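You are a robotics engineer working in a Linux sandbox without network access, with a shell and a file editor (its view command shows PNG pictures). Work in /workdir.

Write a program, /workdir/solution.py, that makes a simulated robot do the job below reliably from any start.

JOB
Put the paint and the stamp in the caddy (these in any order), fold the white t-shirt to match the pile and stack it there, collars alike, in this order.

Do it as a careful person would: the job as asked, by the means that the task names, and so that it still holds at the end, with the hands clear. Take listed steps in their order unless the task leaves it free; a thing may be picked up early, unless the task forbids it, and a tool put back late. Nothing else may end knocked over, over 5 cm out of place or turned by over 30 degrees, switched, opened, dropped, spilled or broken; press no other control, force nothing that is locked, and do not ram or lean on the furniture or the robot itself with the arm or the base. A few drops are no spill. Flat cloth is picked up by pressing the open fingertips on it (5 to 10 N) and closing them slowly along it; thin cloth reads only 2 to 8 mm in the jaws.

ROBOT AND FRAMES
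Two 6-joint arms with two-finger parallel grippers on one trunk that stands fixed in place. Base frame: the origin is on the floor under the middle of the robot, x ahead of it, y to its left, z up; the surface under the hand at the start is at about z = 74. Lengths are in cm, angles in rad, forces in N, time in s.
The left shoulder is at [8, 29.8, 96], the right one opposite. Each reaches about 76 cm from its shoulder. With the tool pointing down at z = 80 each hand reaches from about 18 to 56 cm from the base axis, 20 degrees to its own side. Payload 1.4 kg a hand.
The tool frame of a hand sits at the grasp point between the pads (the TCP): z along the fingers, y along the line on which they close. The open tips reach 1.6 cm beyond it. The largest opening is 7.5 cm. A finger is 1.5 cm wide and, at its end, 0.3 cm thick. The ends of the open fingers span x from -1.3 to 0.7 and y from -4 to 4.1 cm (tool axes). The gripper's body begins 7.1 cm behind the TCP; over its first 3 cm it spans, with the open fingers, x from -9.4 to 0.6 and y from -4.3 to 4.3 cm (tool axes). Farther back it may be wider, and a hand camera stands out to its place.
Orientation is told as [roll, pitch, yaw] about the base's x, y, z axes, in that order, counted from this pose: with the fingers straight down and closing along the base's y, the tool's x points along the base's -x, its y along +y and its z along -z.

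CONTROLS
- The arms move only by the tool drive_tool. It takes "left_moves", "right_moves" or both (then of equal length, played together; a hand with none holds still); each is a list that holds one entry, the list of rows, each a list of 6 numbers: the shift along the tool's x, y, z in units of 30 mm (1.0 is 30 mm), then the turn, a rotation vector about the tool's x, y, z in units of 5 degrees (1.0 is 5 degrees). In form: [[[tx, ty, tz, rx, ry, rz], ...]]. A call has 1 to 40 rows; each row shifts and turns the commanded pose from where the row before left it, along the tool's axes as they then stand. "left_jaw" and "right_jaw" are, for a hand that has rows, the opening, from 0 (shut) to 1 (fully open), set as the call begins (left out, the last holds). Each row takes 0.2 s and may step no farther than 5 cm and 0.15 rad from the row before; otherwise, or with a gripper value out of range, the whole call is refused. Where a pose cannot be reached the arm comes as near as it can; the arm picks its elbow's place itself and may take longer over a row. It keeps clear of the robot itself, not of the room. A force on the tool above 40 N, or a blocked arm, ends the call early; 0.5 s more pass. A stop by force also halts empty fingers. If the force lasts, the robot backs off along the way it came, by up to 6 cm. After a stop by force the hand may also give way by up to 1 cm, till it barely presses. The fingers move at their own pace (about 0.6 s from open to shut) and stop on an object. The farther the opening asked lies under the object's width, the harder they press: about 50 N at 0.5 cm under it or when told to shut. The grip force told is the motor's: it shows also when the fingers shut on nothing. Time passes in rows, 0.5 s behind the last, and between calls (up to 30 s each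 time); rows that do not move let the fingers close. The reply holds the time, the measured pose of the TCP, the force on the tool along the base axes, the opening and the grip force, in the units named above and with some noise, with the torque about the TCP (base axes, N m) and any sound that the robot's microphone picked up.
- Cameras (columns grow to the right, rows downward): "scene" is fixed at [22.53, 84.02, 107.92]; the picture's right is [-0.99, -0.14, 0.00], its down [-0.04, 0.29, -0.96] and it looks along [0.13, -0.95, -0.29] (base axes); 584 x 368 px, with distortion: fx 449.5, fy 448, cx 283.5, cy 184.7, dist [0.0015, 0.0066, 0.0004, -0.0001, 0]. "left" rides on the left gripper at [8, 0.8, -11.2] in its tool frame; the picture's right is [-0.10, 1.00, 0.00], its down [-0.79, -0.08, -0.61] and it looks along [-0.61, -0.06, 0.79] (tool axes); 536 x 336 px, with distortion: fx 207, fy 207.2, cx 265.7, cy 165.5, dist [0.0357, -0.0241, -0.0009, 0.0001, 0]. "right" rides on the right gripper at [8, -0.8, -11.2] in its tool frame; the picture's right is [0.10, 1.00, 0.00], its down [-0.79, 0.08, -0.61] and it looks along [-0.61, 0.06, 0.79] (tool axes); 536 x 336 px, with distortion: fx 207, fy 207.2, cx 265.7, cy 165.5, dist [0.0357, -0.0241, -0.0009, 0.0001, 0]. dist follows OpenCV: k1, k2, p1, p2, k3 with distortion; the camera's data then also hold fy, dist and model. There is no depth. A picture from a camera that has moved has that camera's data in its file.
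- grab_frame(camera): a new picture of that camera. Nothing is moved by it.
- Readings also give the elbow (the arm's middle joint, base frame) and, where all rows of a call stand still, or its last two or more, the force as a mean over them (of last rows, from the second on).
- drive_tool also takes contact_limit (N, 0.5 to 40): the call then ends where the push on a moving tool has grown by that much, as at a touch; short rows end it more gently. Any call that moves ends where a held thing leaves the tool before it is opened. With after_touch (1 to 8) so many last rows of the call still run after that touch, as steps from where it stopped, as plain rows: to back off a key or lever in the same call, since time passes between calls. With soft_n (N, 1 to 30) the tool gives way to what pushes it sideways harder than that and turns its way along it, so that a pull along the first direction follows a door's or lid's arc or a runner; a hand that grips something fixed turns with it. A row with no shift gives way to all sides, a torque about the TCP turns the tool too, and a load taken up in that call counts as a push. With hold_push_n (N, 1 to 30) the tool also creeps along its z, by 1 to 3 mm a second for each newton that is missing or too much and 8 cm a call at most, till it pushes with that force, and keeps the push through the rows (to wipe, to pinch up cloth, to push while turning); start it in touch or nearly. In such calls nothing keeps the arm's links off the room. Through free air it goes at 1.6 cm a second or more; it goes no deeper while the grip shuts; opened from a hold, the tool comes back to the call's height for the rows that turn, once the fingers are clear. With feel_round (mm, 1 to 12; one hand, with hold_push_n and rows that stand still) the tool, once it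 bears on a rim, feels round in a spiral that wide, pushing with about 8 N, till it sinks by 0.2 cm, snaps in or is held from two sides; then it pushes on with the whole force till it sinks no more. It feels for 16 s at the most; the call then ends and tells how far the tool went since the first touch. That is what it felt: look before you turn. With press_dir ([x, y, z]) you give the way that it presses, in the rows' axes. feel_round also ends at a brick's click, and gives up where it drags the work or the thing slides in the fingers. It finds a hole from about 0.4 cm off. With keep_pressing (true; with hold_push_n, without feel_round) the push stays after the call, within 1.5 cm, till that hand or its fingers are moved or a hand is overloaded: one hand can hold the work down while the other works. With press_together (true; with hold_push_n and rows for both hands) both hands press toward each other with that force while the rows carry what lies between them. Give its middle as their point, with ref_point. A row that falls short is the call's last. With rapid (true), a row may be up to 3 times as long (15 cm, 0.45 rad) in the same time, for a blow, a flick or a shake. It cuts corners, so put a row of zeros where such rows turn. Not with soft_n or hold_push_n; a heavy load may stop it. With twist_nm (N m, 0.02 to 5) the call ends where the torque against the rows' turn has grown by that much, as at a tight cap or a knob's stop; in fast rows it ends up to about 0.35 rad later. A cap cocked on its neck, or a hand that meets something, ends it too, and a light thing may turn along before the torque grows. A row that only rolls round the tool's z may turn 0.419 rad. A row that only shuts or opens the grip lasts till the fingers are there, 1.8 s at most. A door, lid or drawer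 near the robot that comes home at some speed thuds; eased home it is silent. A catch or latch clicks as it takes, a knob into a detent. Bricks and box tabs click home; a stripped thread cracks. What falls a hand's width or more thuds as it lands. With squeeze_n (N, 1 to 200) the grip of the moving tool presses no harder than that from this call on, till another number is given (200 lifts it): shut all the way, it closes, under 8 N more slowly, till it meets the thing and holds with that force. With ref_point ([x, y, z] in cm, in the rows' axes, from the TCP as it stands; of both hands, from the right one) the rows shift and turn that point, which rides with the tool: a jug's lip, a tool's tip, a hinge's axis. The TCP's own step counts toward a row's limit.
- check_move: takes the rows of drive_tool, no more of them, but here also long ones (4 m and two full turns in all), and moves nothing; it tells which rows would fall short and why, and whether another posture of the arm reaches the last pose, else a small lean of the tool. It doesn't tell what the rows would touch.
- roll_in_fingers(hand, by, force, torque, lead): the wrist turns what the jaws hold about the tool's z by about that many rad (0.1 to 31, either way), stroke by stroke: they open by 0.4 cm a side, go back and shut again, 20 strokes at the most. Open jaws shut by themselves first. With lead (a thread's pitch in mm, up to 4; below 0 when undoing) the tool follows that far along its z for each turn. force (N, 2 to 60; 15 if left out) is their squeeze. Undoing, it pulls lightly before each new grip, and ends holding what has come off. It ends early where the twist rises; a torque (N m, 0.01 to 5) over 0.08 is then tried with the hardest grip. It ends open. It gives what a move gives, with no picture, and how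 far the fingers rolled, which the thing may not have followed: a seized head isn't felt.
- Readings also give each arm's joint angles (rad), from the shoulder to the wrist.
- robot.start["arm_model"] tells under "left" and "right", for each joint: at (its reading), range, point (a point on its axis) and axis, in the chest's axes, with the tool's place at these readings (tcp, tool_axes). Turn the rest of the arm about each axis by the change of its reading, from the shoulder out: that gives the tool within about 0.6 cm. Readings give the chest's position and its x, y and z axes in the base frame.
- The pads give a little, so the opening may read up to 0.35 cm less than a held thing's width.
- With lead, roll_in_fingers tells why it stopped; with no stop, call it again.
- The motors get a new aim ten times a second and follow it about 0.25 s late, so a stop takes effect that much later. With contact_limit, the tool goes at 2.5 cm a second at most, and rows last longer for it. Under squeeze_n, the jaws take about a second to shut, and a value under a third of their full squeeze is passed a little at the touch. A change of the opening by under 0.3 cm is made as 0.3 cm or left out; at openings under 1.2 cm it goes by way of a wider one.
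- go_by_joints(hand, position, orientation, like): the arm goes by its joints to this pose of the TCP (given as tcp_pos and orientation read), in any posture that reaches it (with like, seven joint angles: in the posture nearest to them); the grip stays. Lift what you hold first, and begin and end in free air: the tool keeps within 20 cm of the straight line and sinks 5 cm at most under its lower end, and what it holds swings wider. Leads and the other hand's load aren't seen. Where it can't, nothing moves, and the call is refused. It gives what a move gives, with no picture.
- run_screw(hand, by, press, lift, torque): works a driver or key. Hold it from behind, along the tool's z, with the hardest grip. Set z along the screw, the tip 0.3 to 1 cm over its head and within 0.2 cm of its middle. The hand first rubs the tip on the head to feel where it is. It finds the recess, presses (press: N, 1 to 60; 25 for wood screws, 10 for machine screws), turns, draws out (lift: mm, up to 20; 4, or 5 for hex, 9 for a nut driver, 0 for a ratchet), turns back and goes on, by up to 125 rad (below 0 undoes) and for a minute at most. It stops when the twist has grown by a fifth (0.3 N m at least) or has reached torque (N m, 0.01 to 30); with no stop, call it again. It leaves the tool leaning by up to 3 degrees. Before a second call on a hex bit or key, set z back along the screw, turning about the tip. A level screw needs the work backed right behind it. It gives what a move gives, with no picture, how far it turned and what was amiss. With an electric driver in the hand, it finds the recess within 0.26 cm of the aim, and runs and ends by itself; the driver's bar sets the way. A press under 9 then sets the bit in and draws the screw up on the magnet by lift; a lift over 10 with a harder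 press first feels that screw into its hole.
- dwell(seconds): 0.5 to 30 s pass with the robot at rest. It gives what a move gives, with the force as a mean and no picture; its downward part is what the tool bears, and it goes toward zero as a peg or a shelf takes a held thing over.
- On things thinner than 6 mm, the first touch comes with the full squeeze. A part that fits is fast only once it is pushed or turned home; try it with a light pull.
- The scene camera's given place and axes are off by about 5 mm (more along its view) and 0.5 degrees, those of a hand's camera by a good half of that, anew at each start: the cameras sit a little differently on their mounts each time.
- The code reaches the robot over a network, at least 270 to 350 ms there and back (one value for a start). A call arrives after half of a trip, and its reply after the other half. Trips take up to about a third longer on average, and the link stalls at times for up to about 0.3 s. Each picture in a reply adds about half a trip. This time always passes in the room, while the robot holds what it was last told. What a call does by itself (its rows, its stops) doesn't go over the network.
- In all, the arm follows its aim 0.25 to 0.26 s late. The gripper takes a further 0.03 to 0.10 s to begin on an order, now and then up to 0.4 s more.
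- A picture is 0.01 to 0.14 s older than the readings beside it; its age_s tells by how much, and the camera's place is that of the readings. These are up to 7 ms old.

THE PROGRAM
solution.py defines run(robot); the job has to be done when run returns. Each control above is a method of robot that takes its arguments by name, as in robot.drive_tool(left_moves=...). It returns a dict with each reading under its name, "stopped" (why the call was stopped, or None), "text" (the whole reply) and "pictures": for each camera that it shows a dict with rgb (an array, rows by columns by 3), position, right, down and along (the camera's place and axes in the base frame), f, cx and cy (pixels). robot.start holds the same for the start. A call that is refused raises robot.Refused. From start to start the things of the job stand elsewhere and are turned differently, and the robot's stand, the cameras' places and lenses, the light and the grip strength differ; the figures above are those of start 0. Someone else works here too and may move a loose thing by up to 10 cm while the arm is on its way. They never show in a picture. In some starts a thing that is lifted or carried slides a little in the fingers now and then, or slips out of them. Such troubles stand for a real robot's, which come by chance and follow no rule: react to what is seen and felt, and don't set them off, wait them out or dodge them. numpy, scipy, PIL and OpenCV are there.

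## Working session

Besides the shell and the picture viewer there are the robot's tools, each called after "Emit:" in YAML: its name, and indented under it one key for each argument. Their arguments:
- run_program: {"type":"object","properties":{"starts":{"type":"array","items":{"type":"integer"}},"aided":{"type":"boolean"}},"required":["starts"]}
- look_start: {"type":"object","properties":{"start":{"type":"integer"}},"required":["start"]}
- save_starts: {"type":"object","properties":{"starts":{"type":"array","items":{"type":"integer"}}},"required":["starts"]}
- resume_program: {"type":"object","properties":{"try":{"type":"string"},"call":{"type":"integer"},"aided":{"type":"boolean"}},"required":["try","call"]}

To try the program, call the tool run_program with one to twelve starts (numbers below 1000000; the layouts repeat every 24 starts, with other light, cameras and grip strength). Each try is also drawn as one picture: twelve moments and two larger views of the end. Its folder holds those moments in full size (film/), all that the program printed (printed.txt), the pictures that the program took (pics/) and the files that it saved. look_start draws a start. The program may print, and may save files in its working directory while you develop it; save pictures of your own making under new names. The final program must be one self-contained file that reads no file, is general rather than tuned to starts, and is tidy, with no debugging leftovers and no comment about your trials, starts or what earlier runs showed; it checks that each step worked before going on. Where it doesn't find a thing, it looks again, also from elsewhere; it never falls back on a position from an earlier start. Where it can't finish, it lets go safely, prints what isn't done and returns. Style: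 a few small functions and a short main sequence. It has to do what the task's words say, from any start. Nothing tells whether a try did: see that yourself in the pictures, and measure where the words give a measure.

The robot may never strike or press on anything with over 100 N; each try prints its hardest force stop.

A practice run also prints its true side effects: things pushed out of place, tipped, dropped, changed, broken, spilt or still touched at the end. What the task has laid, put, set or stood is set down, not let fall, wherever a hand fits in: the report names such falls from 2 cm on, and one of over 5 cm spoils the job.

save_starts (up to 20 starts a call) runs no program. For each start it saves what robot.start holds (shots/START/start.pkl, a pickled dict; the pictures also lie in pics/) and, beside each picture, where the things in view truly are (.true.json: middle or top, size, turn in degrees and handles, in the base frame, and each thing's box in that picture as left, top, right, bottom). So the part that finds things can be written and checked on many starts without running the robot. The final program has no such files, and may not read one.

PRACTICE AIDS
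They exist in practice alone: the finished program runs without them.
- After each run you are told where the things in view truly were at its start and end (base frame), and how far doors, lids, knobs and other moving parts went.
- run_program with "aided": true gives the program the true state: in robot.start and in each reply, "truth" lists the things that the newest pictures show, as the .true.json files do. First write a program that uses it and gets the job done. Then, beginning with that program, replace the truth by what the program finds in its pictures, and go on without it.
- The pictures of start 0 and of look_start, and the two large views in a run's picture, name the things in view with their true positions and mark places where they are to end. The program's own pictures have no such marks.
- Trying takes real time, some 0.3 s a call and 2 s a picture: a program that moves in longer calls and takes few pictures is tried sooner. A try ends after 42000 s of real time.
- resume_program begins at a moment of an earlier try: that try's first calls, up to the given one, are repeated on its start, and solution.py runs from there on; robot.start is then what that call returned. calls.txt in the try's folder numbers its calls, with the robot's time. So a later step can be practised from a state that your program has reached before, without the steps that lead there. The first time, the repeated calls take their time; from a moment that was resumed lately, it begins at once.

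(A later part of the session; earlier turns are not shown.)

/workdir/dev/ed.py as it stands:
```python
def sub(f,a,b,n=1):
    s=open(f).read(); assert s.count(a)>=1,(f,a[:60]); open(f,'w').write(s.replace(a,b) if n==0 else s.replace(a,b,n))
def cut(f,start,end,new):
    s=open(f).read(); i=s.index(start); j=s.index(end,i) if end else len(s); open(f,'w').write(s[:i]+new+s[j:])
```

```bash
cd /workdir/dev; cat p1_geom.py; sed -n 1,120p p2_vision.py
```

```text
"""Put the paint and the stamp in the caddy, then fold the white t-shirt and stack it on the pile.

Lengths are in cm.  "World" poses lie in a frame that is calibrated on the grain of the table;
"read" poses are those that the robot reports and is steered by.
"""
import re
from contextlib import contextmanager, suppress
from itertools import permutations, product

import cv2
import numpy as np
from scipy import ndimage
from scipy.optimize import least_squares, minimize
from scipy.spatial import cKDTree
from scipy.spatial.distance import cdist
from scipy.spatial.transform import Rotation

HANDS = ("left", "right")
TABLE = 74.0
UP = np.array([0.0, 0.0, 1.0])


class Failed(Exception):
    """A step that could not be done."""


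class Missed(Exception):
    """A go at something that went wrong and may be repeated."""


# ---------------------------------------------------------------- geometry and the arms

BASE = {"left": np.array([6.0, 30.0, 96.0]), "right": np.array([6.0, -30.0, 96.0])}
UPPER, FORE, WRIST, KINK = 26.4, 25.22, 7.39, 0.2403
TOOL = np.array([4.39, 0.0, 16.65])
DOWN = np.diag([-1.0, 1.0, -1.0])
TIP = 1.6


def other(hand):
    return HANDS[hand == "left"]


def unit(v):
    return np.asarray(v, float) / (np.linalg.norm(v) + 1e-12)


def way(angle):
    return np.array([np.cos(angle), np.sin(angle)])


def heading(v):
    return float(np.arctan2(v[1], v[0]))


def perp(v):
    return np.array([-v[1], v[0]])


def wrap(angle):
    return (angle + np.pi) % (2 * np.pi) - np.pi


def at(xy, height):
    return np.array([xy[0], xy[1], TABLE + height])


def turn(vector):
    return cv2.Rodrigues(np.asarray(vector, float))[0]


class Site:
    """A frame on the table, or an array of them."""

    def __init__(self, origin, angle):
        self.origin, self.angle = np.asarray(origin, float), angle
        self.ahead = np.stack([np.cos(angle), np.sin(angle)], -1)
        self.aside = self.ahead[..., ::-1] * [-1, 1]

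    def __call__(self, ahead, aside):
        return self.origin + ahead * self.ahead + aside * self.aside

    def __getitem__(self, index):
        return Site(self.origin[index], self.angle[index])

    def local(self, xy):
        return np.stack([(xy - self.origin) @ self.ahead, (xy - self.origin) @ self.aside], -1)

    def ends(self, ahead, half):
        """Places for both hands on a line across it: the left one `half` to the side, the right one opposite."""
        return {"left": self(ahead, half), "right": self(ahead, -half)}


def azimuth(hand, p):
    p = np.asarray(p)
    return np.arctan2(p[..., 1] - BASE[hand][1], p[..., 0] - BASE[hand][0])


def attitude(yaw, tilt=0.0, toward=None):
    """Tool axes: fingers down and turned by yaw, their tips swung by tilt toward a heading."""
    axis = -perp(way(yaw if toward is None else toward))
    return turn(np.r_[axis, 0] * tilt) @ turn(UP * yaw) @ DOWN


def joints(hand, p, R):
    """The joint angles of a pose, and how far inside their ranges they lie."""
    w = p - R @ TOOL - BASE[hand]
    swing = heading(w)
    M = turn(-UP * swing) @ R
    side, pitch = np.arcsin(np.clip(M[1, 2], -1, 1)), np.arctan2(M[0, 2], -M[2, 2])
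    r, h = np.hypot(w[0], w[1]) - 2 - WRIST * np.sin(pitch), w[2] + WRIST * np.cos(pitch)
    span = np.hypot(r, h)
    bend = np.arccos(np.clip((span ** 2 - UPPER ** 2 - FORE ** 2) / (2 * UPPER * FORE), -1, 1))
    lift = np.arctan2(r, h) - np.arctan2(FORE * np.sin(bend), UPPER + FORE * np.cos(bend))
    nod = np.pi - pitch - lift - bend - KINK
    roll = heading(np.array([-np.cos(pitch), 0, -np.sin(pitch)]) @ M)
    room = min((UPPER + FORE - span) / 12, lift + 1.536, 2.059 - lift, 2.6 - bend,
               1.536 - abs(nod), 1.536 - abs(side), 2.059 - abs(roll))
    return np.array([swing, lift, bend, nod, side, roll]), room


def chain(hand, q):
    """Shoulder, elbow, wrist, hand and TCP of an arm, and the tool's axes."""
    swing, lift, bend, nod, side, roll = q
    pitch = np.pi - nod - lift - bend - KINK
    steps = [(2, np.pi / 2), (UPPER, lift), (FORE, lift + bend), (WRIST, np.pi - pitch)]
    Z = turn(UP * swing)
    points = BASE[hand] + np.cumsum([[n * np.sin(a), 0, n * np.cos(a)] for n, a in steps], 0) @ Z.T
    R = Z @ turn([0, -pitch, 0]) @ turn([side, 0, 0]) @ turn([0, 0, roll]) @ DOWN
    return np.vstack([points, points[-1] + R @ TOOL]), R


# Expected sizes of an arm's errors: joint offsets, sag, shift of its base, camera mount.
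ERROR_SIZE = np.array([.015, .01, .01, .06, .06, .06] + [.015, .015, .015, .01] + [2.5, 2.5, 1.]
                      + [.005] * 3 + [.25] * 3)


def corrected(hand, pose, error, q=None):
    """Where a read pose truly lies, given the arm's errors."""
    q = joints(hand, *pose)[0] if q is None else q
    fore, pitch = np.sin(q[1] + q[2]), np.sin(q[1] + q[2] + q[3] + KINK)
    sag = error[6:10] * [np.sin(q[1]) + 0.6 * fore, fore, pitch, np.sin(q[5])]
    (read, read_axes), (true, true_axes) = chain(hand, q), chain(hand, q + error[:6] + np.r_[0, sag, 0])
    return pose[0] + true[-1] - read[-1] + error[10:13], true_axes @ read_axes.T @ pose[1]


# ---------------------------------------------------------------- pictures

class View:
    """A picture of a hand camera, with the readings of both arms when it was taken."""

    def __init__(self, rig, hand, picture):
        self.rig, self.hand, self.lens = rig, hand, picture
        self.read = {h: rig.read(h) for h in HANDS}
        self.opening = rig.opening(hand)
        axes = np.column_stack([picture[k] for k in ("right", "down", "along")])
        p, R = self.read[hand]
        self.mount = R.T @ (picture["position"] - p), R.T @ axes
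        self.q = joints(hand, p, R)[0]
        rgb = np.asarray(picture["rgb"], np.float32) + 4
        self.shade = np.log(rgb.mean(2))
        self.rgb = cv2.GaussianBlur(rgb, (0, 0), 0.8)
        self.clear = self.unhidden()
        self.known_hues = None

    def camera(self, error=None):
        error = self.rig.error[self.hand] if error is None else error
        p, R = corrected(self.hand, self.read[self.hand], error, self.q)
        return p + R @ (self.mount[0] + error[16:]), R @ turn(error[13:16]) @ self.mount[1]

    def pixels(self, points, camera=None, kind=np.float32):
        """Columns and rows at which points appear; far outside the picture if they don't."""
        p, R = camera or self.camera()
        c = (points - p) @ R
        x, y = (c[..., i] / np.maximum(c[..., 2], 1e-3) for i in (0, 1))
        k1, k2, p1, p2, k3 = self.lens["dist"]
        r2 = np.minimum(x * x + y * y, 3.0)
        bulge = 1 + r2 * (k1 + r2 * (k2 + r2 * k3))
        u = self.lens["f"] * (x * bulge + 2 * p1 * x * y + p2 * (r2 + 2 * x * x)) + self.lens["cx"]
        v = self.lens["fy"] * (y * bulge + 2 * p2 * x * y + p1 * (r2 + 2 * y * y)) + self.lens["cy"]
        return [np.clip(np.where(c[..., 2] > 0.5, w, -999), -999, 1999).astype(kind) for w in (u, v)]

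    def unhidden(self):
        """The pixels that show neither this hand's gripper, nor either arm, nor their shelf."""
        clear = np.ones(self.shade.shape, np.uint8)
        half = self.opening / 2
        solids = [[(x, s * (half + y), z) for x, y, z in
                   [(1, -.3, 2), (-1.6, -.3, 2), (1, .7, 2), (-1.6, .7, 2), (1.2, -.3, -7.5), (1.2, 3.6, -6.4),
                    (-9.6, -.3, -6.4), (-9.6, 3.6, -6.4)]] for s in (-1, 1)]
        solids.append([(x, y, z) for x in (1.2, -9.6) for y in (-5.4, 5.4) for z in (-6.6, -14)])
        for solid in solids:
            outline = np.column_stack(self.pixels(np.array(solid), self.mount))
            cv2.fillConvexPoly(clear, cv2.convexHull(outline.astype(np.int32)), 0)
        camera = self.camera()
        shelf = np.stack(np.meshgrid(np.linspace(-10, 16.3, 14), np.linspace(-44, 44, 45), [79.5, 86]), -1)
        outline = np.column_stack(self.pixels(shelf.reshape(-1, 3), camera))
        outline = outline[(np.abs(outline - [268, 168]) < [480, 400]).all(1)]
        if len(outline) > 2:
            cv2.fillConvexPoly(clear, cv2.convexHull(outline.astype(np.int32)), 0)
        for hand in HANDS:
            links, R = chain(hand, joints(hand, *self.read[hand])[0])
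            links = np.vstack([BASE[hand] - 10 * UP, links[:-1], links[-1] - R @ [3, 0, 4]])
            links = links[:3] if hand == self.hand else links
            for ball in np.linspace(links[:-1], links[1:], 8).reshape(-1, 3):
                depth = (ball - camera[0]) @ camera[1][:, 2]
                if depth > 7:
                    u, v = self.pixels(ball, camera)
                    stretch = np.linalg.norm(ball - camera[0]) / depth
                    cv2.circle(clear, (int(u), int(v)), int(6.5 * self.lens["f"] * min(stretch, 2) / depth), 0, -1)
        return cv2.erode(clear, np.ones((7, 7), np.uint8), borderValue=0)

    def hues(self, cast=None):
        """Log red/green, log blue/green and log brightness, all counted from the table's."""
        if cast is None and self.known_hues is not None:
            return self.known_hues
        red, green, blue = np.log(self.rgb).transpose(2, 0, 1)
        hues = np.dstack([red - green, blue - green, np.log(self.rgb.max(2))])
        hues[..., :2] -= self.rig.cast[self.hand] if cast is None else cast
        table = hues[(np.abs(hues[..., :2]).max(-1) < 0.06) & (hues[..., 2] > 4.3), 2]
        hues[..., 2] -= np.median(table) if len(table) > 2000 else 5.2
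        self.known_hues = hues if cast is None else None
        return hues

    def sample(self, image, points, camera=None):
        return cv2.remap(image.astype(np.float32), *self.pixels(points, camera), cv2.INTER_LINEAR)


def bare(hues):
    red, blue, light = np.moveaxis(hues, -1, 0)
    return (red > -0.13) & (red < 0.3) & (abs(blue - 0.33 * red) < 0.075) & (light > -1.2)


def white(hues):
    red, blue, light = np.moveaxis(hues, -1, 0)
    return (red < -0.17) & (red > -0.55) & (abs(blue + 0.09) < 0.12) & (light > -1.1)


def yellow(hues):
    red, blue, light = np.moveaxis(hues, -1, 0)
    return (blue < -0.45) & (red < -0.28 - 0.2 * blue) & (light > -1.6)


def teal(hues):
    red, blue, light = np.moveaxis(hues, -1, 0)
    return (red < -0.75) & (blue > -0.1) & (light > -1.8)


def scarlet(hues):
    red, blue, light = np.moveaxis(hues, -1, 0)
    return (red > 0.5) & (blue < 0.55) & (light > -0.7)


def wooden(hues):
    red, blue, light = np.moveaxis(hues, -1, 0)
    return (blue < -0.24) & (red > -0.28 - 0.2 * blue) & (red < 0.45) & (light > -1.1)


def colour_cast(views):
    """The table's hue in a camera: the reddest of the commonest hues."""
    hues = np.vstack([v.hues(cast=0.0)[(v.clear > 0) & (v.rgb.max(2) > 66)] for v in views])
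    edges = np.arange(-0.8, 1.2, 0.02)
    count = ndimage.gaussian_filter(np.histogram2d(hues[:, 0], hues[:, 1], (edges, edges))[0], 1)
    peaks = np.argwhere((count == ndimage.maximum_filter(count, 7)) & (count > 0.15 * count.max()))
    return edges[peaks[np.argmax(peaks.sum(1))]] + 0.01
```

```bash
cd /workdir/dev; grep -l -E "drag|push_" e*.py old/*/p*.py 2>/dev/null | head -30; cat e37.py | head -60; ls ../runs | tr '\n' ' ' | cut -c1-2500; cat devtools.py | head -70; ls ../runs/039_start147/pics | tail -5; cat ../runs/039_start147/pics/$(ls ../runs/039_start147/pics | grep json | tail -1)
```

```text
e10.py
e20.py
old/v032/p3_rig.py
old/v032/pa_move.py
old/v032/pb_fold.py
old/v032/pc_main.py
old/v035/p3_rig.py
old/v035/pa_move.py
old/v035/pb_fold.py
old/v035/pc_main.py
old/v036/p3_rig.py
old/v036/pa_move.py
old/v036/pb_fold.py
old/v036/pc_main.py
old/v037/p3_rig.py
old/v037/pa_move.py
old/v037/pb_fold.py
old/v037/pc_main.py
old/v037b/p3_rig.py
old/v037b/pa_move.py
old/v037b/pb_fold.py
old/v037b/pc_main.py
old/v038/pa_move.py
old/v038/pb_fold.py
old/v038/pc_main.py
old/v039/pa_move.py
old/v039/pb_fold.py
old/v039/pc_main.py
from ed import *
# --- raised as a method on world poses; travel tries again
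cut('p3_rig.py','def raised(hand, pose, z):','def by_joints(','')
cut('p3_rig.py','    def travel(self','    def settle(self','''    def raised(self, hand, pose, z):
        """A pose straight above another, leaning outward as far as the arm needs for it."""
        p = np.array([*pose[0][:2], z])
        axis = np.r_[-perp(way(azimuth(hand, p))), 0]
        poses = {lean: (p, turn(axis * lean) @ pose[1]) for lean in np.arange(0, 0.9, 0.05)}
        return poses[max(poses, key=lambda lean: min(joints(hand, *self.as_read(hand, poses[lean]))[1], 0.09) - 0.05 * lean)]

    def way_to(self, hand, goal):
        """Rows that take a hand to a pose by its joints, over whatever stands on the table."""
        ends = self.pose(hand), goal
        far = np.linalg.norm((ends[0][0] - goal[0])[:2]) > 3
        stops = [self.raised(hand, end, TABLE + 13) for end in ends if far and end[0][2] < TABLE + 12.5] + [goal]
        stops = [self.aim[hand]] + [self.as_read(hand, stop) for stop in stops]
        return sum((by_joints(hand, a, b) for a, b in zip(stops, stops[1:])), [])

    def travel(self, goals, **options):
        """Take empty hands to world poses; one that can't go on draws back toward its own side and tries again."""
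        for _ in range(3):
            paths = {h: self.way_to(h, goal) for h, goal in goals.items()}
            if len(paths) == 2:
                in_turn = [{h: paths[h], other(h): [self.aim[other(h)]] * len(paths[h]) + paths[other(h)]} for h in HANDS]
                paths = min([paths] + in_turn, key=crowding)
            self.drive(paths, **options)
            stuck = {h: self.aim[h] for h in goals if f"{h} hand out of reach" in self.now["text"]}
            if not stuck:
                return
            self.drive({h: [(p + 4 * unit(BASE[h] + [36, 0, -4] - p), R)] for h, (p, R) in stuck.items()})

''')
for f in 'p7_cloth.py','pa_move.py': sub(f,'raised(h','rig.raised(h',0)
sub('p7_cloth.py',', **squeeze())',')')
cut('x1_util.py','def squeeze()','def in_time','')
# --- planning
sub('p9_plan.py','off_shelf(xy) - 7]','2 * (off_shelf(xy) - 8)]')
cut('p9_plan.py','    Its outline is given','CREASE = ','''    Its outline is given as (ahead, half width), the next pinches as (ahead, aside) for both hands, all from that line;
    of pinches that are a choice, one will do.  A side is 1 if the left hand is on the left of the way that the hands go, else -1.
    """

    def __init__(self, width, outline, pinches=(), choice=False, yaw=None, path=None, widest=58):
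        self.width, self.widest, self.length = width, widest, -outline[0][0]
        self.pinches, self.choice, self.yaw = pinches, choice, yaw
        self.path = path or [(-self.length - 6, self.length + 4), (4 - self.length, self.length - 6), (-5, 3), (0, 1)]
        self.rows = [[(a, b) for b in np.linspace(-1, 1, 7) * np.interp(a, *np.transpose(outline))]
                     for a in np.linspace(-self.length, 3, 6)]

    def covers(self, site):
        return [site(*point) for row in self.rows for point in row]

    def margins(self, space, s, side):
        yaw, start = None if self.yaw is None else s.angle + self.yaw, [(self.path[0][0], b) for b in (-12, -4, 4, 12)]
        pinches = [space.both({h: s(a, side * b) for h, (a, b) in zip(HANDS, pair)}, 0, yaw) for pair in self.pinches]
        return ([space.both(s.ends(a, side * self.width / 2), height) for a, height in (self.path[0], (0, 0))]
                + [np.min([space.free(s(*point)) for point in row], 0) for row in self.rows + [start]]
                + ([np.max(pinches, 0), np.maximum(np.min(pinches, 0), -3)] if self.choice else pinches))

    def place(self, space, cost=lambda sites, side: 0, sides=(1, -1)):
        """The best site, how tight it is, and the side."""
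002_start1 004_start0 005_start0 006_start0 006_start12 006_start18 006_start20 007_start0 007_start1 007_start17 007_start18 007_start19 007_start4 008_start0 008_start19 008_start21 008_start22 008_start3 008_start5 008_start7 009_start0 009_start1 009_start12 009_start17 009_start18 009_start19 009_start21 009_start22 009_start3 009_start4 009_start5 009_start7 010_start112 010_start136 010_start16 010_start160 010_start184 010_start40 010_start64 010_start88 011_start112 011_start136 011_start16 011_start160 011_start184 011_start40 011_start64 011_start88 012_start112 012_start136 012_start16 012_start160 012_start40 012_start64 012_start88 013_start112 013_start136 013_start16 013_start160 013_start184 013_start208 013_start232 013_start256 013_start280 013_start40 013_start64 013_start88 014_start280 015_start232 016_start280 017_start280 018_start232 019_start112 019_start136 019_start160 019_start40 019_start64 019_start88 020_start112 020_start136 020_start160 020_start40 020_start64 020_start88 021_start232 022_start232 023_start232 024_start232 025_start119 025_start143 025_start23 025_start47 025_start71 025_start95 026_start232 027_start232 028_start232 029_start232 030_start232 031_start26 031_start27 031_start30 031_start32 031_start33 031_start34 031_start35 031_start37 031_start38 031_start39 031_start44 031_start46 032_start26 032_start27 032_start30 032_start32 032_start33 032_start34 032_start35 032_start37 032_start38 032_start39 032_start44 032_start46 033_start39 034_start39 035_start48 035_start49 035_start51 035_start52 035_start53 035_start55 035_start56 035_start57 035_start58 035_start60 035_start61 035_start65 036_start72 036_start73 036_start75 036_start76 036_start77 036_start79 036_start80 036_start81 036_start84 036_start85 036_start89 036_start94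 037_start102 037_start103 037_start106 037_start107 037_start110 037_start111 037_start114 037_start115 037_start116 037_start117 037_start167 037_start98 038_start120 038_start121 038_start123 038_start124 038_start125 038_start127 038_start128 038_start129 038_start132 038_start133 038_start137 038_start142 039_start146 039_start147 039_start149 039_start151 039_start152 039_start153 039_start155 039_start156 039_start157 039_start162 039_start165 039_start166 


# ---- development only
import time as _time, pickle as _pickle, builtins as _b, os as _os
np.set_printoptions(precision=2, suppress=True, linewidth=200)
def log(*a):
    with open('log.txt','a') as f: _b.print(*a,file=f)
class Spy:
    def __init__(s,robot):
        s._r=robot; s.start=robot.start; s.Refused=robot.Refused; s.n=0; s.t0=_time.time(); s.truth=robot.start.get('truth'); s.rig=None; s.tag=''; s.piles=[]; s.last=None
    def __getattr__(s,name):
        def f(**kw):
            r=getattr(s._r,name)(**kw); s.n+=1
            if r.get('truth'):
                s.truth=r['truth']; s.piles=[t for t in s.truth if 'yellow' in t['name'] and t['centre'][2]>76] or s.piles; s.last=next((t for t in s.truth if t['name'].startswith('white')),s.last)
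            if 'left_tcp_pos' in r:
                hs=[h for h in HANDS if h+'_moves' in kw] or HANDS
                extra=[l[:170] for l in r['text'].split('\n') if not l.startswith(('left_','right_','t:','chest','left joints','right joints'))]
                def P(h):
                    R=Rotation.from_euler('xyz',r[h+'_orientation']).as_matrix()@DOWN
                    return corrected(h,(np.array(r[h+'_tcp_pos']),R),s.rig.error[h])[0] if s.rig else 0
                import inspect
                who='/'.join(fr.function for fr in inspect.stack(0)[1:7][::-1] if fr.function not in('drive','run','<module>','f','_run_code','_run_module_as_main'))
                log(f"#{s.n} t={r['t']} w={_time.time()-s.t0:.0f} {who[-40:]}",*[f"| {h[0]} {P(h)} F{r[h+'_force']} o{r[h+'_opening']} g{r[h+'_gripper_force']}" for h in hs],*extra)
            return r
        return f
    def shirt(s):
        return s.last
def _strip(o):
    import copy
    return o
def save(name,obj):
    class P(_pickle.Pickler):
        def persistent_id(s,o):
            return 'robot' if isinstance(o,Spy) else 'K'+next(k for k in('PAINT','STAMP','CADDY','PILE','STACK') if globals()[k] is o) if isinstance(o,Kind) else None
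        def reducer_override(s,o):
            if type(o).__module__==Rig.__module__ and not isinstance(o,type) and hasattr(o,'__dict__') and type(o).__name__ in globals():
                d=dict(o.__dict__)
                if isinstance(o,View):
                    for k in('shade','rgb','clear','known_hues'): d.pop(k)
                if isinstance(o,Rig): d['now']={k:v for k,v in d['now'].items() if k!='pictures'}; d.pop('dev',None)
                if isinstance(o,Grid): d['shape']=d.pop('xy').shape[:2]
                if isinstance(o,Table): d['inside']=d['inside'].astype('f2')
                return (dict,(),None,None,iter(list(d.items())+[('__cls__',type(o).__name__)]))
            return NotImplemented
    try:
        with open(name+'.pkl','wb') as f: P(f).dump(obj)
    except Exception as e: log('SAVE FAILED',name,repr(e)[:200])
def load(path,robot=None):
    class U(_pickle.Unpickler):
        def persistent_load(s,pid): return robot if pid=='robot' else globals()[pid[1:]]
    memo={}; views=[]
    def fix(o):
        if id(o) in memo: return memo[id(o)]
        if isinstance(o,dict) and '__cls__' in o:
            c=globals()[o['__cls__']]; n=c.__new__(c); memo[id(o)]=n
            n.__dict__.update({k:fix(v) for k,v in o.items() if k!='__cls__'})
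            if c is View: views.append(n)
            if c is Grid and 'shape' in o: n.xy=n.low+n.cell*np.stack(np.meshgrid(*map(np.arange,n.shape),indexing='ij'),-1)
            if c is Table: n.inside=n.inside.astype(float)
            return n
        if isinstance(o,dict): return {k:fix(v) for k,v in o.items()}
        if isinstance(o,(list,tuple)): return type(o)(fix(v) for v in o)
        return o
    raw=U(open(path,'rb')).load(); out=fix(raw)
    for v in views:
        rgb=np.asarray(v.lens['rgb'],np.float32)+4; v.shade=np.log(rgb.mean(2)); v.rgb=cv2.GaussianBlur(rgb,(0,0),0.8); v.clear=v.unhidden(); v.known_hues=None
    return out
def show(hues,seen=None):
    """hue raster -> BGR picture with x up, y left"""
561_right.png
563_right.json
563_right.png
565_right.json
565_right.png
{"position": [47.44, -18.51, 100.26], "right": [-0.8514, 0.4701, -0.2329], "down": [0.0969, 0.5772, 0.8108], "along": [0.5155, 0.6677, -0.537], "f": 207.0, "cx": 265.7, "cy": 165.5, "fy": 207.2, "dist": [0.0357, -0.0241, -0.0009, 0.0001, 0], "model": "radial", "age_s": 0.088}
```

```bash
cd /workdir/dev; sed -n 120,255p p2_vision.py; cat p6_stow.py
```

```text
    return edges[peaks[np.argmax(peaks.sum(1))]] + 0.01


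class Grid:
    """A raster on the table: rows run along x, columns along y."""

    def __init__(self, low, high, cell):
        self.low, self.cell = np.asarray(low, float), cell
        axes = [np.arange(a, b, cell) for a, b in zip(low, high)]
        self.xy = np.stack(np.meshgrid(*axes, indexing="ij"), -1)

    def points(self, height=0.0):
        return np.dstack([self.xy, np.full(self.xy.shape[:2], TABLE + height)])

    def place(self, index):
        return self.low + np.asarray(index) * self.cell

    def value(self, image, xy):
        index = np.moveaxis((np.asarray(xy, float) - self.low) / self.cell, -1, 0)
        flat = ndimage.map_coordinates(image.astype(np.float32), index.reshape(2, -1), order=1)
        return flat.reshape(index.shape[1:])

    def disc(self, radius):
        size = 2 * int(round(radius / self.cell)) + 1
        return cv2.getStructuringElement(cv2.MORPH_ELLIPSE, (size, size))

    def opened(self, mask, radius):
        return cv2.morphologyEx(mask.astype(np.uint8), cv2.MORPH_OPEN, self.disc(radius)) > 0

    def closed(self, mask, radius):
        return cv2.morphologyEx(mask.astype(np.uint8), cv2.MORPH_CLOSE, self.disc(radius)) > 0

    def distance(self, mask):
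        """Distance to the outline of a mask: negative inside it."""
        return (ndimage.distance_transform_edt(~mask) - ndimage.distance_transform_edt(mask)) * self.cell


def largest(mask):
    labels, count = ndimage.label(mask)
    return labels == 1 + np.argmax(np.bincount(labels.ravel())[1:]) if count else mask


def convex(mask):
    corners = [cv2.convexHull(np.argwhere(mask)[:, ::-1].astype(np.int32))] if mask.any() else []
    return cv2.fillPoly(np.zeros(mask.shape, np.uint8), corners, 1) > 0


def from_above(views, grid, height):
    """The hues on a level plane, each from the view that shows it best, and how well (0: not at all)."""
    points = grid.points(height)
    best, hues = np.zeros(points.shape[:2], np.float32), np.zeros(points.shape, np.float32)
    for view in views:
        camera = view.camera()
        ray = points - camera[0]
        worth = (view.sample(view.clear, points, camera) > 0.99) * ray[..., 2] ** 2 / (ray ** 2).sum(-1) ** 1.5
        seen = view.sample(view.hues(), points, camera)
        better = (worth > best) & (seen[..., 2] > -1.8)
        hues[better], best[better] = seen[better], worth[better]
    return hues, best


def printed(grid, hues, cloth):
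    """The places well inside a piece of cloth whose hue isn't the cloth's own."""
    inner = grid.distance(cloth) < -1.3
    plain = np.median(hues[inner], 0) if inner.any() else np.zeros(3)
    return grid.xy[inner & (np.linalg.norm((hues - plain)[..., :2], axis=-1) > 0.25) & (hues[..., 2] > -1.1)]


# ---------------------------------------------------------------- calibration on the table's grain

def grain(view, grid):
    """The table's fine grain as a view shows it from above, and where it does."""
    points, camera = grid.points(), view.camera()
    usable = cv2.erode((bare(view.hues()) & (view.clear > 0)).astype(np.uint8), np.ones((5, 5), np.uint8))
    steep = np.linalg.norm(points - camera[0], axis=-1) < 2.2 * (camera[0][2] - TABLE)
    mask = ((view.sample(usable, points, camera) > 0.99) & steep).astype(np.float32)

    def mean(image, sigma):
        return cv2.GaussianBlur(image * mask, (0, 0), sigma) / (cv2.GaussianBlur(mask, (0, 0), sigma) + 1e-3)

    shade = view.sample(view.shade, points, camera)
    fine = cv2.GaussianBlur((shade - mean(shade, 3)) * mask, (0, 0), 0.7)
    return fine / (np.sqrt(mean(fine ** 2, 6)) + 1e-3) * mask, cv2.blur(mask, (25, 25))


def matches(first, second, search):
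    """Raster places of patches of grain in one view, and where they lie in another."""
    (a, a_cover), (b, b_cover), half = first, second, 12
    found = []
    for i, j in np.argwhere((a_cover[::16, ::16] > 0.95) & (b_cover[::16, ::16] > 0.7)) * 16:
        reach = half + search
        if min(i, j, a.shape[0] - 1 - i, a.shape[1] - 1 - j) < reach:
            continue
        fit = cv2.matchTemplate(b[i - reach:i + reach + 1, j - reach:j + reach + 1],
                                a[i - half:i + half + 1, j - half:j + half + 1], cv2.TM_CCORR)
        r, c = np.unravel_index(np.argmax(fit), fit.shape)
        if 0 < min(r, c) and max(r, c) < 2 * search and fit[r, c] > 0.3 * (2 * half + 1) ** 2:
            peak = [(up - down) / (2 * (2 * fit[r, c] - up - down))
                    for down, up in (fit[[r - 1, r + 1], c], fit[r, [c - 1, c + 1]])]
            found.append([i, j, i + r - search + peak[0], j + c - search + peak[1]])
    found = np.array(found).reshape(-1, 4)
    if len(found) < 9:
        return found[:0]
    agreed = cv2.findHomography(found[:, :2], found[:, 2:], cv2.RANSAC, 1.2)[1].ravel() > 0
    return found[agreed] if agreed.sum() >= 9 else found[:0]


def calibrate(rig, views, search):
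    """Fit the errors of both arms so that all views agree on the grain; return what is left over."""
    grid = Grid((-5, -90), (95, 70), 0.25)
    grains, cameras = [grain(v, grid) for v in views], [v.camera() for v in views]
    pairs, rays = [], []
    for i in range(len(views)):
        for j in range(i):
            found = matches(grains[i], grains[j], int(search / grid.cell))
            for match in found[::max(1, len(found) // 12)]:
                pairs.append((i, j))
                rays.append([(at(grid.place(index), 0) - cameras[k][0]) @ cameras[k][1]
                             for k, index in ((i, match[:2]), (j, match[2:]))])
    pairs, rays = np.array(pairs).reshape(-1, 2), np.array(rays)
    sides = np.array([HANDS.index(v.hand) for v in views])
    if len(pairs) < 100 or np.count_nonzero(sides[pairs[:, 0]] != sides[pairs[:, 1]]) < 20:
        return np.inf

    def misfit(x):
        errors = dict(zip(HANDS, x.reshape(2, -1) * ERROR_SIZE))
        p, R = map(np.array, zip(*[v.camera(errors[v.hand]) for v in views]))
        d = np.einsum("nkij,nkj->nki", R[pairs], rays)
        spots = p[pairs][..., :2] + d[..., :2] * ((TABLE - p[pairs][..., 2]) / d[..., 2])[..., None]
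        rest = [corrected(h, (BASE[h] + [35, 0, -12], DOWN), errors[h])[0] - BASE[h] - [35, 0, -12] for h in HANDS]
        return np.r_[(spots[:, 0] - spots[:, 1]).ravel() / 0.5, x, np.ravel(rest) / 0.5]

    x = np.concatenate([rig.error[h] / ERROR_SIZE for h in HANDS])
    fit = least_squares(misfit, x, loss="soft_l1", max_nfev=15)
    rig.error = dict(zip(HANDS, fit.x.reshape(2, -1) * ERROR_SIZE))
    return 0.5 * np.median(np.linalg.norm(fit.fun[:2 * len(pairs)].reshape(-1, 2), axis=1))


# ---------------------------------------------------------------- the paint and the stamp

def look_at(rig, xy, twists=(-0.6, 0.6)):
    """Pictures of a place from above, taken by the nearer hand."""
    hand, views = nearer(xy), []
    for twist in twists:
        pose = vantage(rig, hand, xy, twist=twist)
        if pose is not None:
            rig.travel({hand: pose, other(hand): parked(other(hand))}, jaws={hand: 7.5})
            views.append(rig.look(hand))
    return views


def locate(rig, kind, near=None):
    """Look for a thing near a place, then all over the table, and note it as an obstacle."""
    for attempt in range(4):
        if near is None:
            thing = find(tour(rig), kind, rig.table)
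        else:
            thing = find(look_at(rig, near, (-0.6, 0.6) if attempt % 2 == 0 else (-1.3, 0, 1.3)), kind, rig.table)
            if thing and thing.misfit < 0.6 and np.linalg.norm(thing.xy - near) < (5 if attempt < 2 else 15):
                return rig.note(thing)
        near = thing.xy if thing else None
    raise Failed(f"the {kind.name} was not found")


def take_stock(rig):
    """Calibrate the arms and find what is on the table."""
    views = survey(rig)
    rig.table = Table(views)
    for kind in (CADDY, STAMP, PAINT, PILE):
        thing = find(views, kind, rig.table)
        if thing and thing.misfit < 0.6 and kind is not PILE:
            rig.note(thing)
        else:
            locate(rig, kind, thing and thing.xy)
    rig.heap = largest_white(rig, views)[::20]
    rig.shirt = rig.heap.mean(0)


def margin_in(caddy, thing):
    """How far a thing stays from the caddy's walls, on their inside."""
    posts = thing.posts()
    return ([6.0, 3.8] - np.abs(caddy.site.local(posts[:, :2])) - posts[:, 2:3]).min()


def berth(caddy, thing, stowed):
    """The thing as it is to end in the caddy: clear of the walls and of what is there, the low stamp at the near end."""
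    def worth(goal):
        gaps = [np.linalg.norm(a[:2] - b[:2]) - a[2] - b[2] for a in goal.posts() for t in stowed for b in t.posts()]
        return min([margin_in(caddy, goal), 1.2] + [0.5 * gap for gap in gaps]) + 0.02 * (goal.xy - caddy.xy) @ end

    base = BASE[nearer(caddy.xy)][:2]
    end = caddy.site.ahead * np.sign(caddy.site.ahead @ (base - caddy.xy if thing.kind is STAMP else caddy.xy - base))
    yaw = caddy.yaw + np.pi * (np.cos(caddy.yaw - thing.yaw) < 0)
    spots = [caddy.xy + a * way(yaw) + b * perp(way(yaw)) for a in np.arange(-3.6, 3.7, 0.3) for b in np.arange(-1.5, 1.6, 0.5)]
    return max((Thing(thing.kind, [*xy, yaw], thing.lying) for xy in spots), key=worth)


def holds_for(rig, thing, goal):
    """The hand, and its poses at the thing and at its goal, that leave the most room."""
    height = thing.kind.radius + 0.3 if thing.lying else 4.7
    plans = []
    for hand in HANDS:
        for tilt in np.arange(0, 0.85, 0.14):
            def worth(xy, yaw):
                poses = [(at(xy, height + lift), attitude(yaw, tilt)) for lift in (0.4, 7)]
                return min(0.15, *[rig.room(hand, pose, 5.5) for pose in poses]) - 0.02 * abs(wrap(yaw - azimuth(hand, xy)))

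            if thing.lying:
                yaws = max([(thing.yaw + k, goal.yaw + k) for k in (0, np.pi)],
                           key=lambda pair: min(worth(thing.xy, pair[0]), worth(goal.xy, pair[1])))
            else:
                yaws = [max(azimuth(hand, t.xy) + np.arange(-1.5, 1.6, 0.5), key=lambda yaw: worth(t.xy, yaw))
                        for t in (thing, goal)]
            room = min(worth(thing.xy, yaws[0]), worth(goal.xy, yaws[1]))
            plans.append((room - 0.05 * tilt, hand, height, tilt, yaws))
    return max(plans, key=lambda plan: plan[0])[1:]


def carry(rig, hand, thing, goal, height, tilt, yaws):
    """Take a held thing to above its goal, no higher than what stands in the way asks for."""
    posts = np.vstack(list(rig.obstacles.values()))
    ends = [wrap(yaw - azimuth(hand, t.xy)) + azimuth(hand, t.xy) for yaw, t in zip(yaws, (thing, goal))]
    poses = []
    for share in np.linspace(0, 1, 2 + int(np.linalg.norm(goal.xy - thing.xy) / 3)):
        xy, R = thing.xy + share * (goal.xy - thing.xy), attitude(ends[0] + share * (ends[1] - ends[0]), tilt)
        near = np.linalg.norm(posts[:, :2] - xy, axis=1) - posts[:, 2] < 10
        poses.append((at(xy, height + 1.8 + posts[near, 3].max(initial=0)), R))
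    return rig.move({hand: poses}, step=3.5)


def pick_up(rig, hand, thing, height, R):
    """Look once more from just above a thing and take it; false if it has moved or isn't held."""
    rig.travel({hand: (at(thing.xy, 13), R), other(hand): parked(other(hand))}, jaws={hand: 7.5})
    seen = find([rig.look(hand)], thing.kind, rig.table)
    if not seen or np.linalg.norm(seen.xy - thing.xy) > 2 or seen.misfit > 0.6:
        return False
    xy = (thing.xy + seen.xy) / 2
    grasp = at(xy, height), R
    if not rig.move({hand: [(at(xy, 13), R), grasp]}, step=2, jaws={hand: 6.2}):
        return False
    rig.settle({hand: grasp}, 0.4)
    rig.grip({hand: 0}, rows=6, squeeze_n=16)
    return 1.0 < rig.opening(hand) < 4.3


def gone(view, caddy):
    """Whether a picture shows bare table where the caddy should stand."""
    points = np.array([[at(caddy.site(a, b), 2) for a in np.linspace(-5.5, 5.5, 12) for b in np.linspace(-3.3, 3.3, 8)]])
    in_sight = view.sample(view.clear, points) > 0.99
    return (in_sight & bare(view.sample(view.hues(), points))).sum() > 0.12 * in_sight.sum() + 2


def set_down(rig, hand, xy, height, R):
    """Lower a held thing till it stands; false if it lands on something higher."""
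    rig.settle({hand: (at(xy, rig.pose(hand)[0][2] - TABLE), R)}, 0.3)
    rig.move({hand: [(at(xy, height + 1.5), R)]}, step=1.5)
    rig.move({hand: [(at(xy, height - 0.1), R)]}, step=0.6, pressing=True)
    return rig.pose(hand)[0][2] < TABLE + height + 2


def put_in_caddy(rig, thing, caddy, stowed):
    """One go at taking a thing to the caddy; if it can't be set down in it, it goes back to where it stood."""
    goal = berth(caddy, thing, stowed)
    with rig.ignoring(thing.kind.name, "caddy"):
        hand, height, tilt, yaws = holds_for(rig, thing, goal)
    with rig.ignoring(thing.kind.name):
        held = pick_up(rig, hand, thing, height, attitude(yaws[0], tilt))
        width = rig.opening(hand)
        if held:
            arrived = carry(rig, hand, thing, goal, height, tilt, yaws) and not gone(rig.look(hand), caddy)
            if rig.opening(hand) > 1.0 and not (arrived and set_down(rig, hand, goal.xy, height, attitude(yaws[1], tilt))):
                carry(rig, hand, Thing(thing.kind, [*rig.pose(hand)[0][:2], 0]), thing, height, tilt, yaws[::-1])
                set_down(rig, hand, thing.xy, height - 0.4, attitude(yaws[0], tilt))
    rig.grip({hand: min(width + 1.6, 7.5)}, squeeze_n=200)
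    p, R = rig.pose(hand)
    rig.move({hand: [(at(p, 13.5), R)]}, step=2.5)
    return p[:2]


def stow(rig):
    """Put the stamp and the paint in the caddy, and see that they are in it."""
    for _ in range(10):
        caddy = rig.things[CADDY]
        stowed = [rig.things[k] for k in (STAMP, PAINT) if margin_in(caddy, rig.things[k]) > -1.5]
        waiting = [rig.things[k] for k in (STAMP, PAINT) if rig.things[k] not in stowed]
        if not waiting:
            return
        locate(rig, waiting[0].kind, put_in_caddy(rig, waiting[0], caddy, stowed))
        locate(rig, CADDY, caddy.xy)
    raise Failed("the paint and the stamp are not both in the caddy")
```

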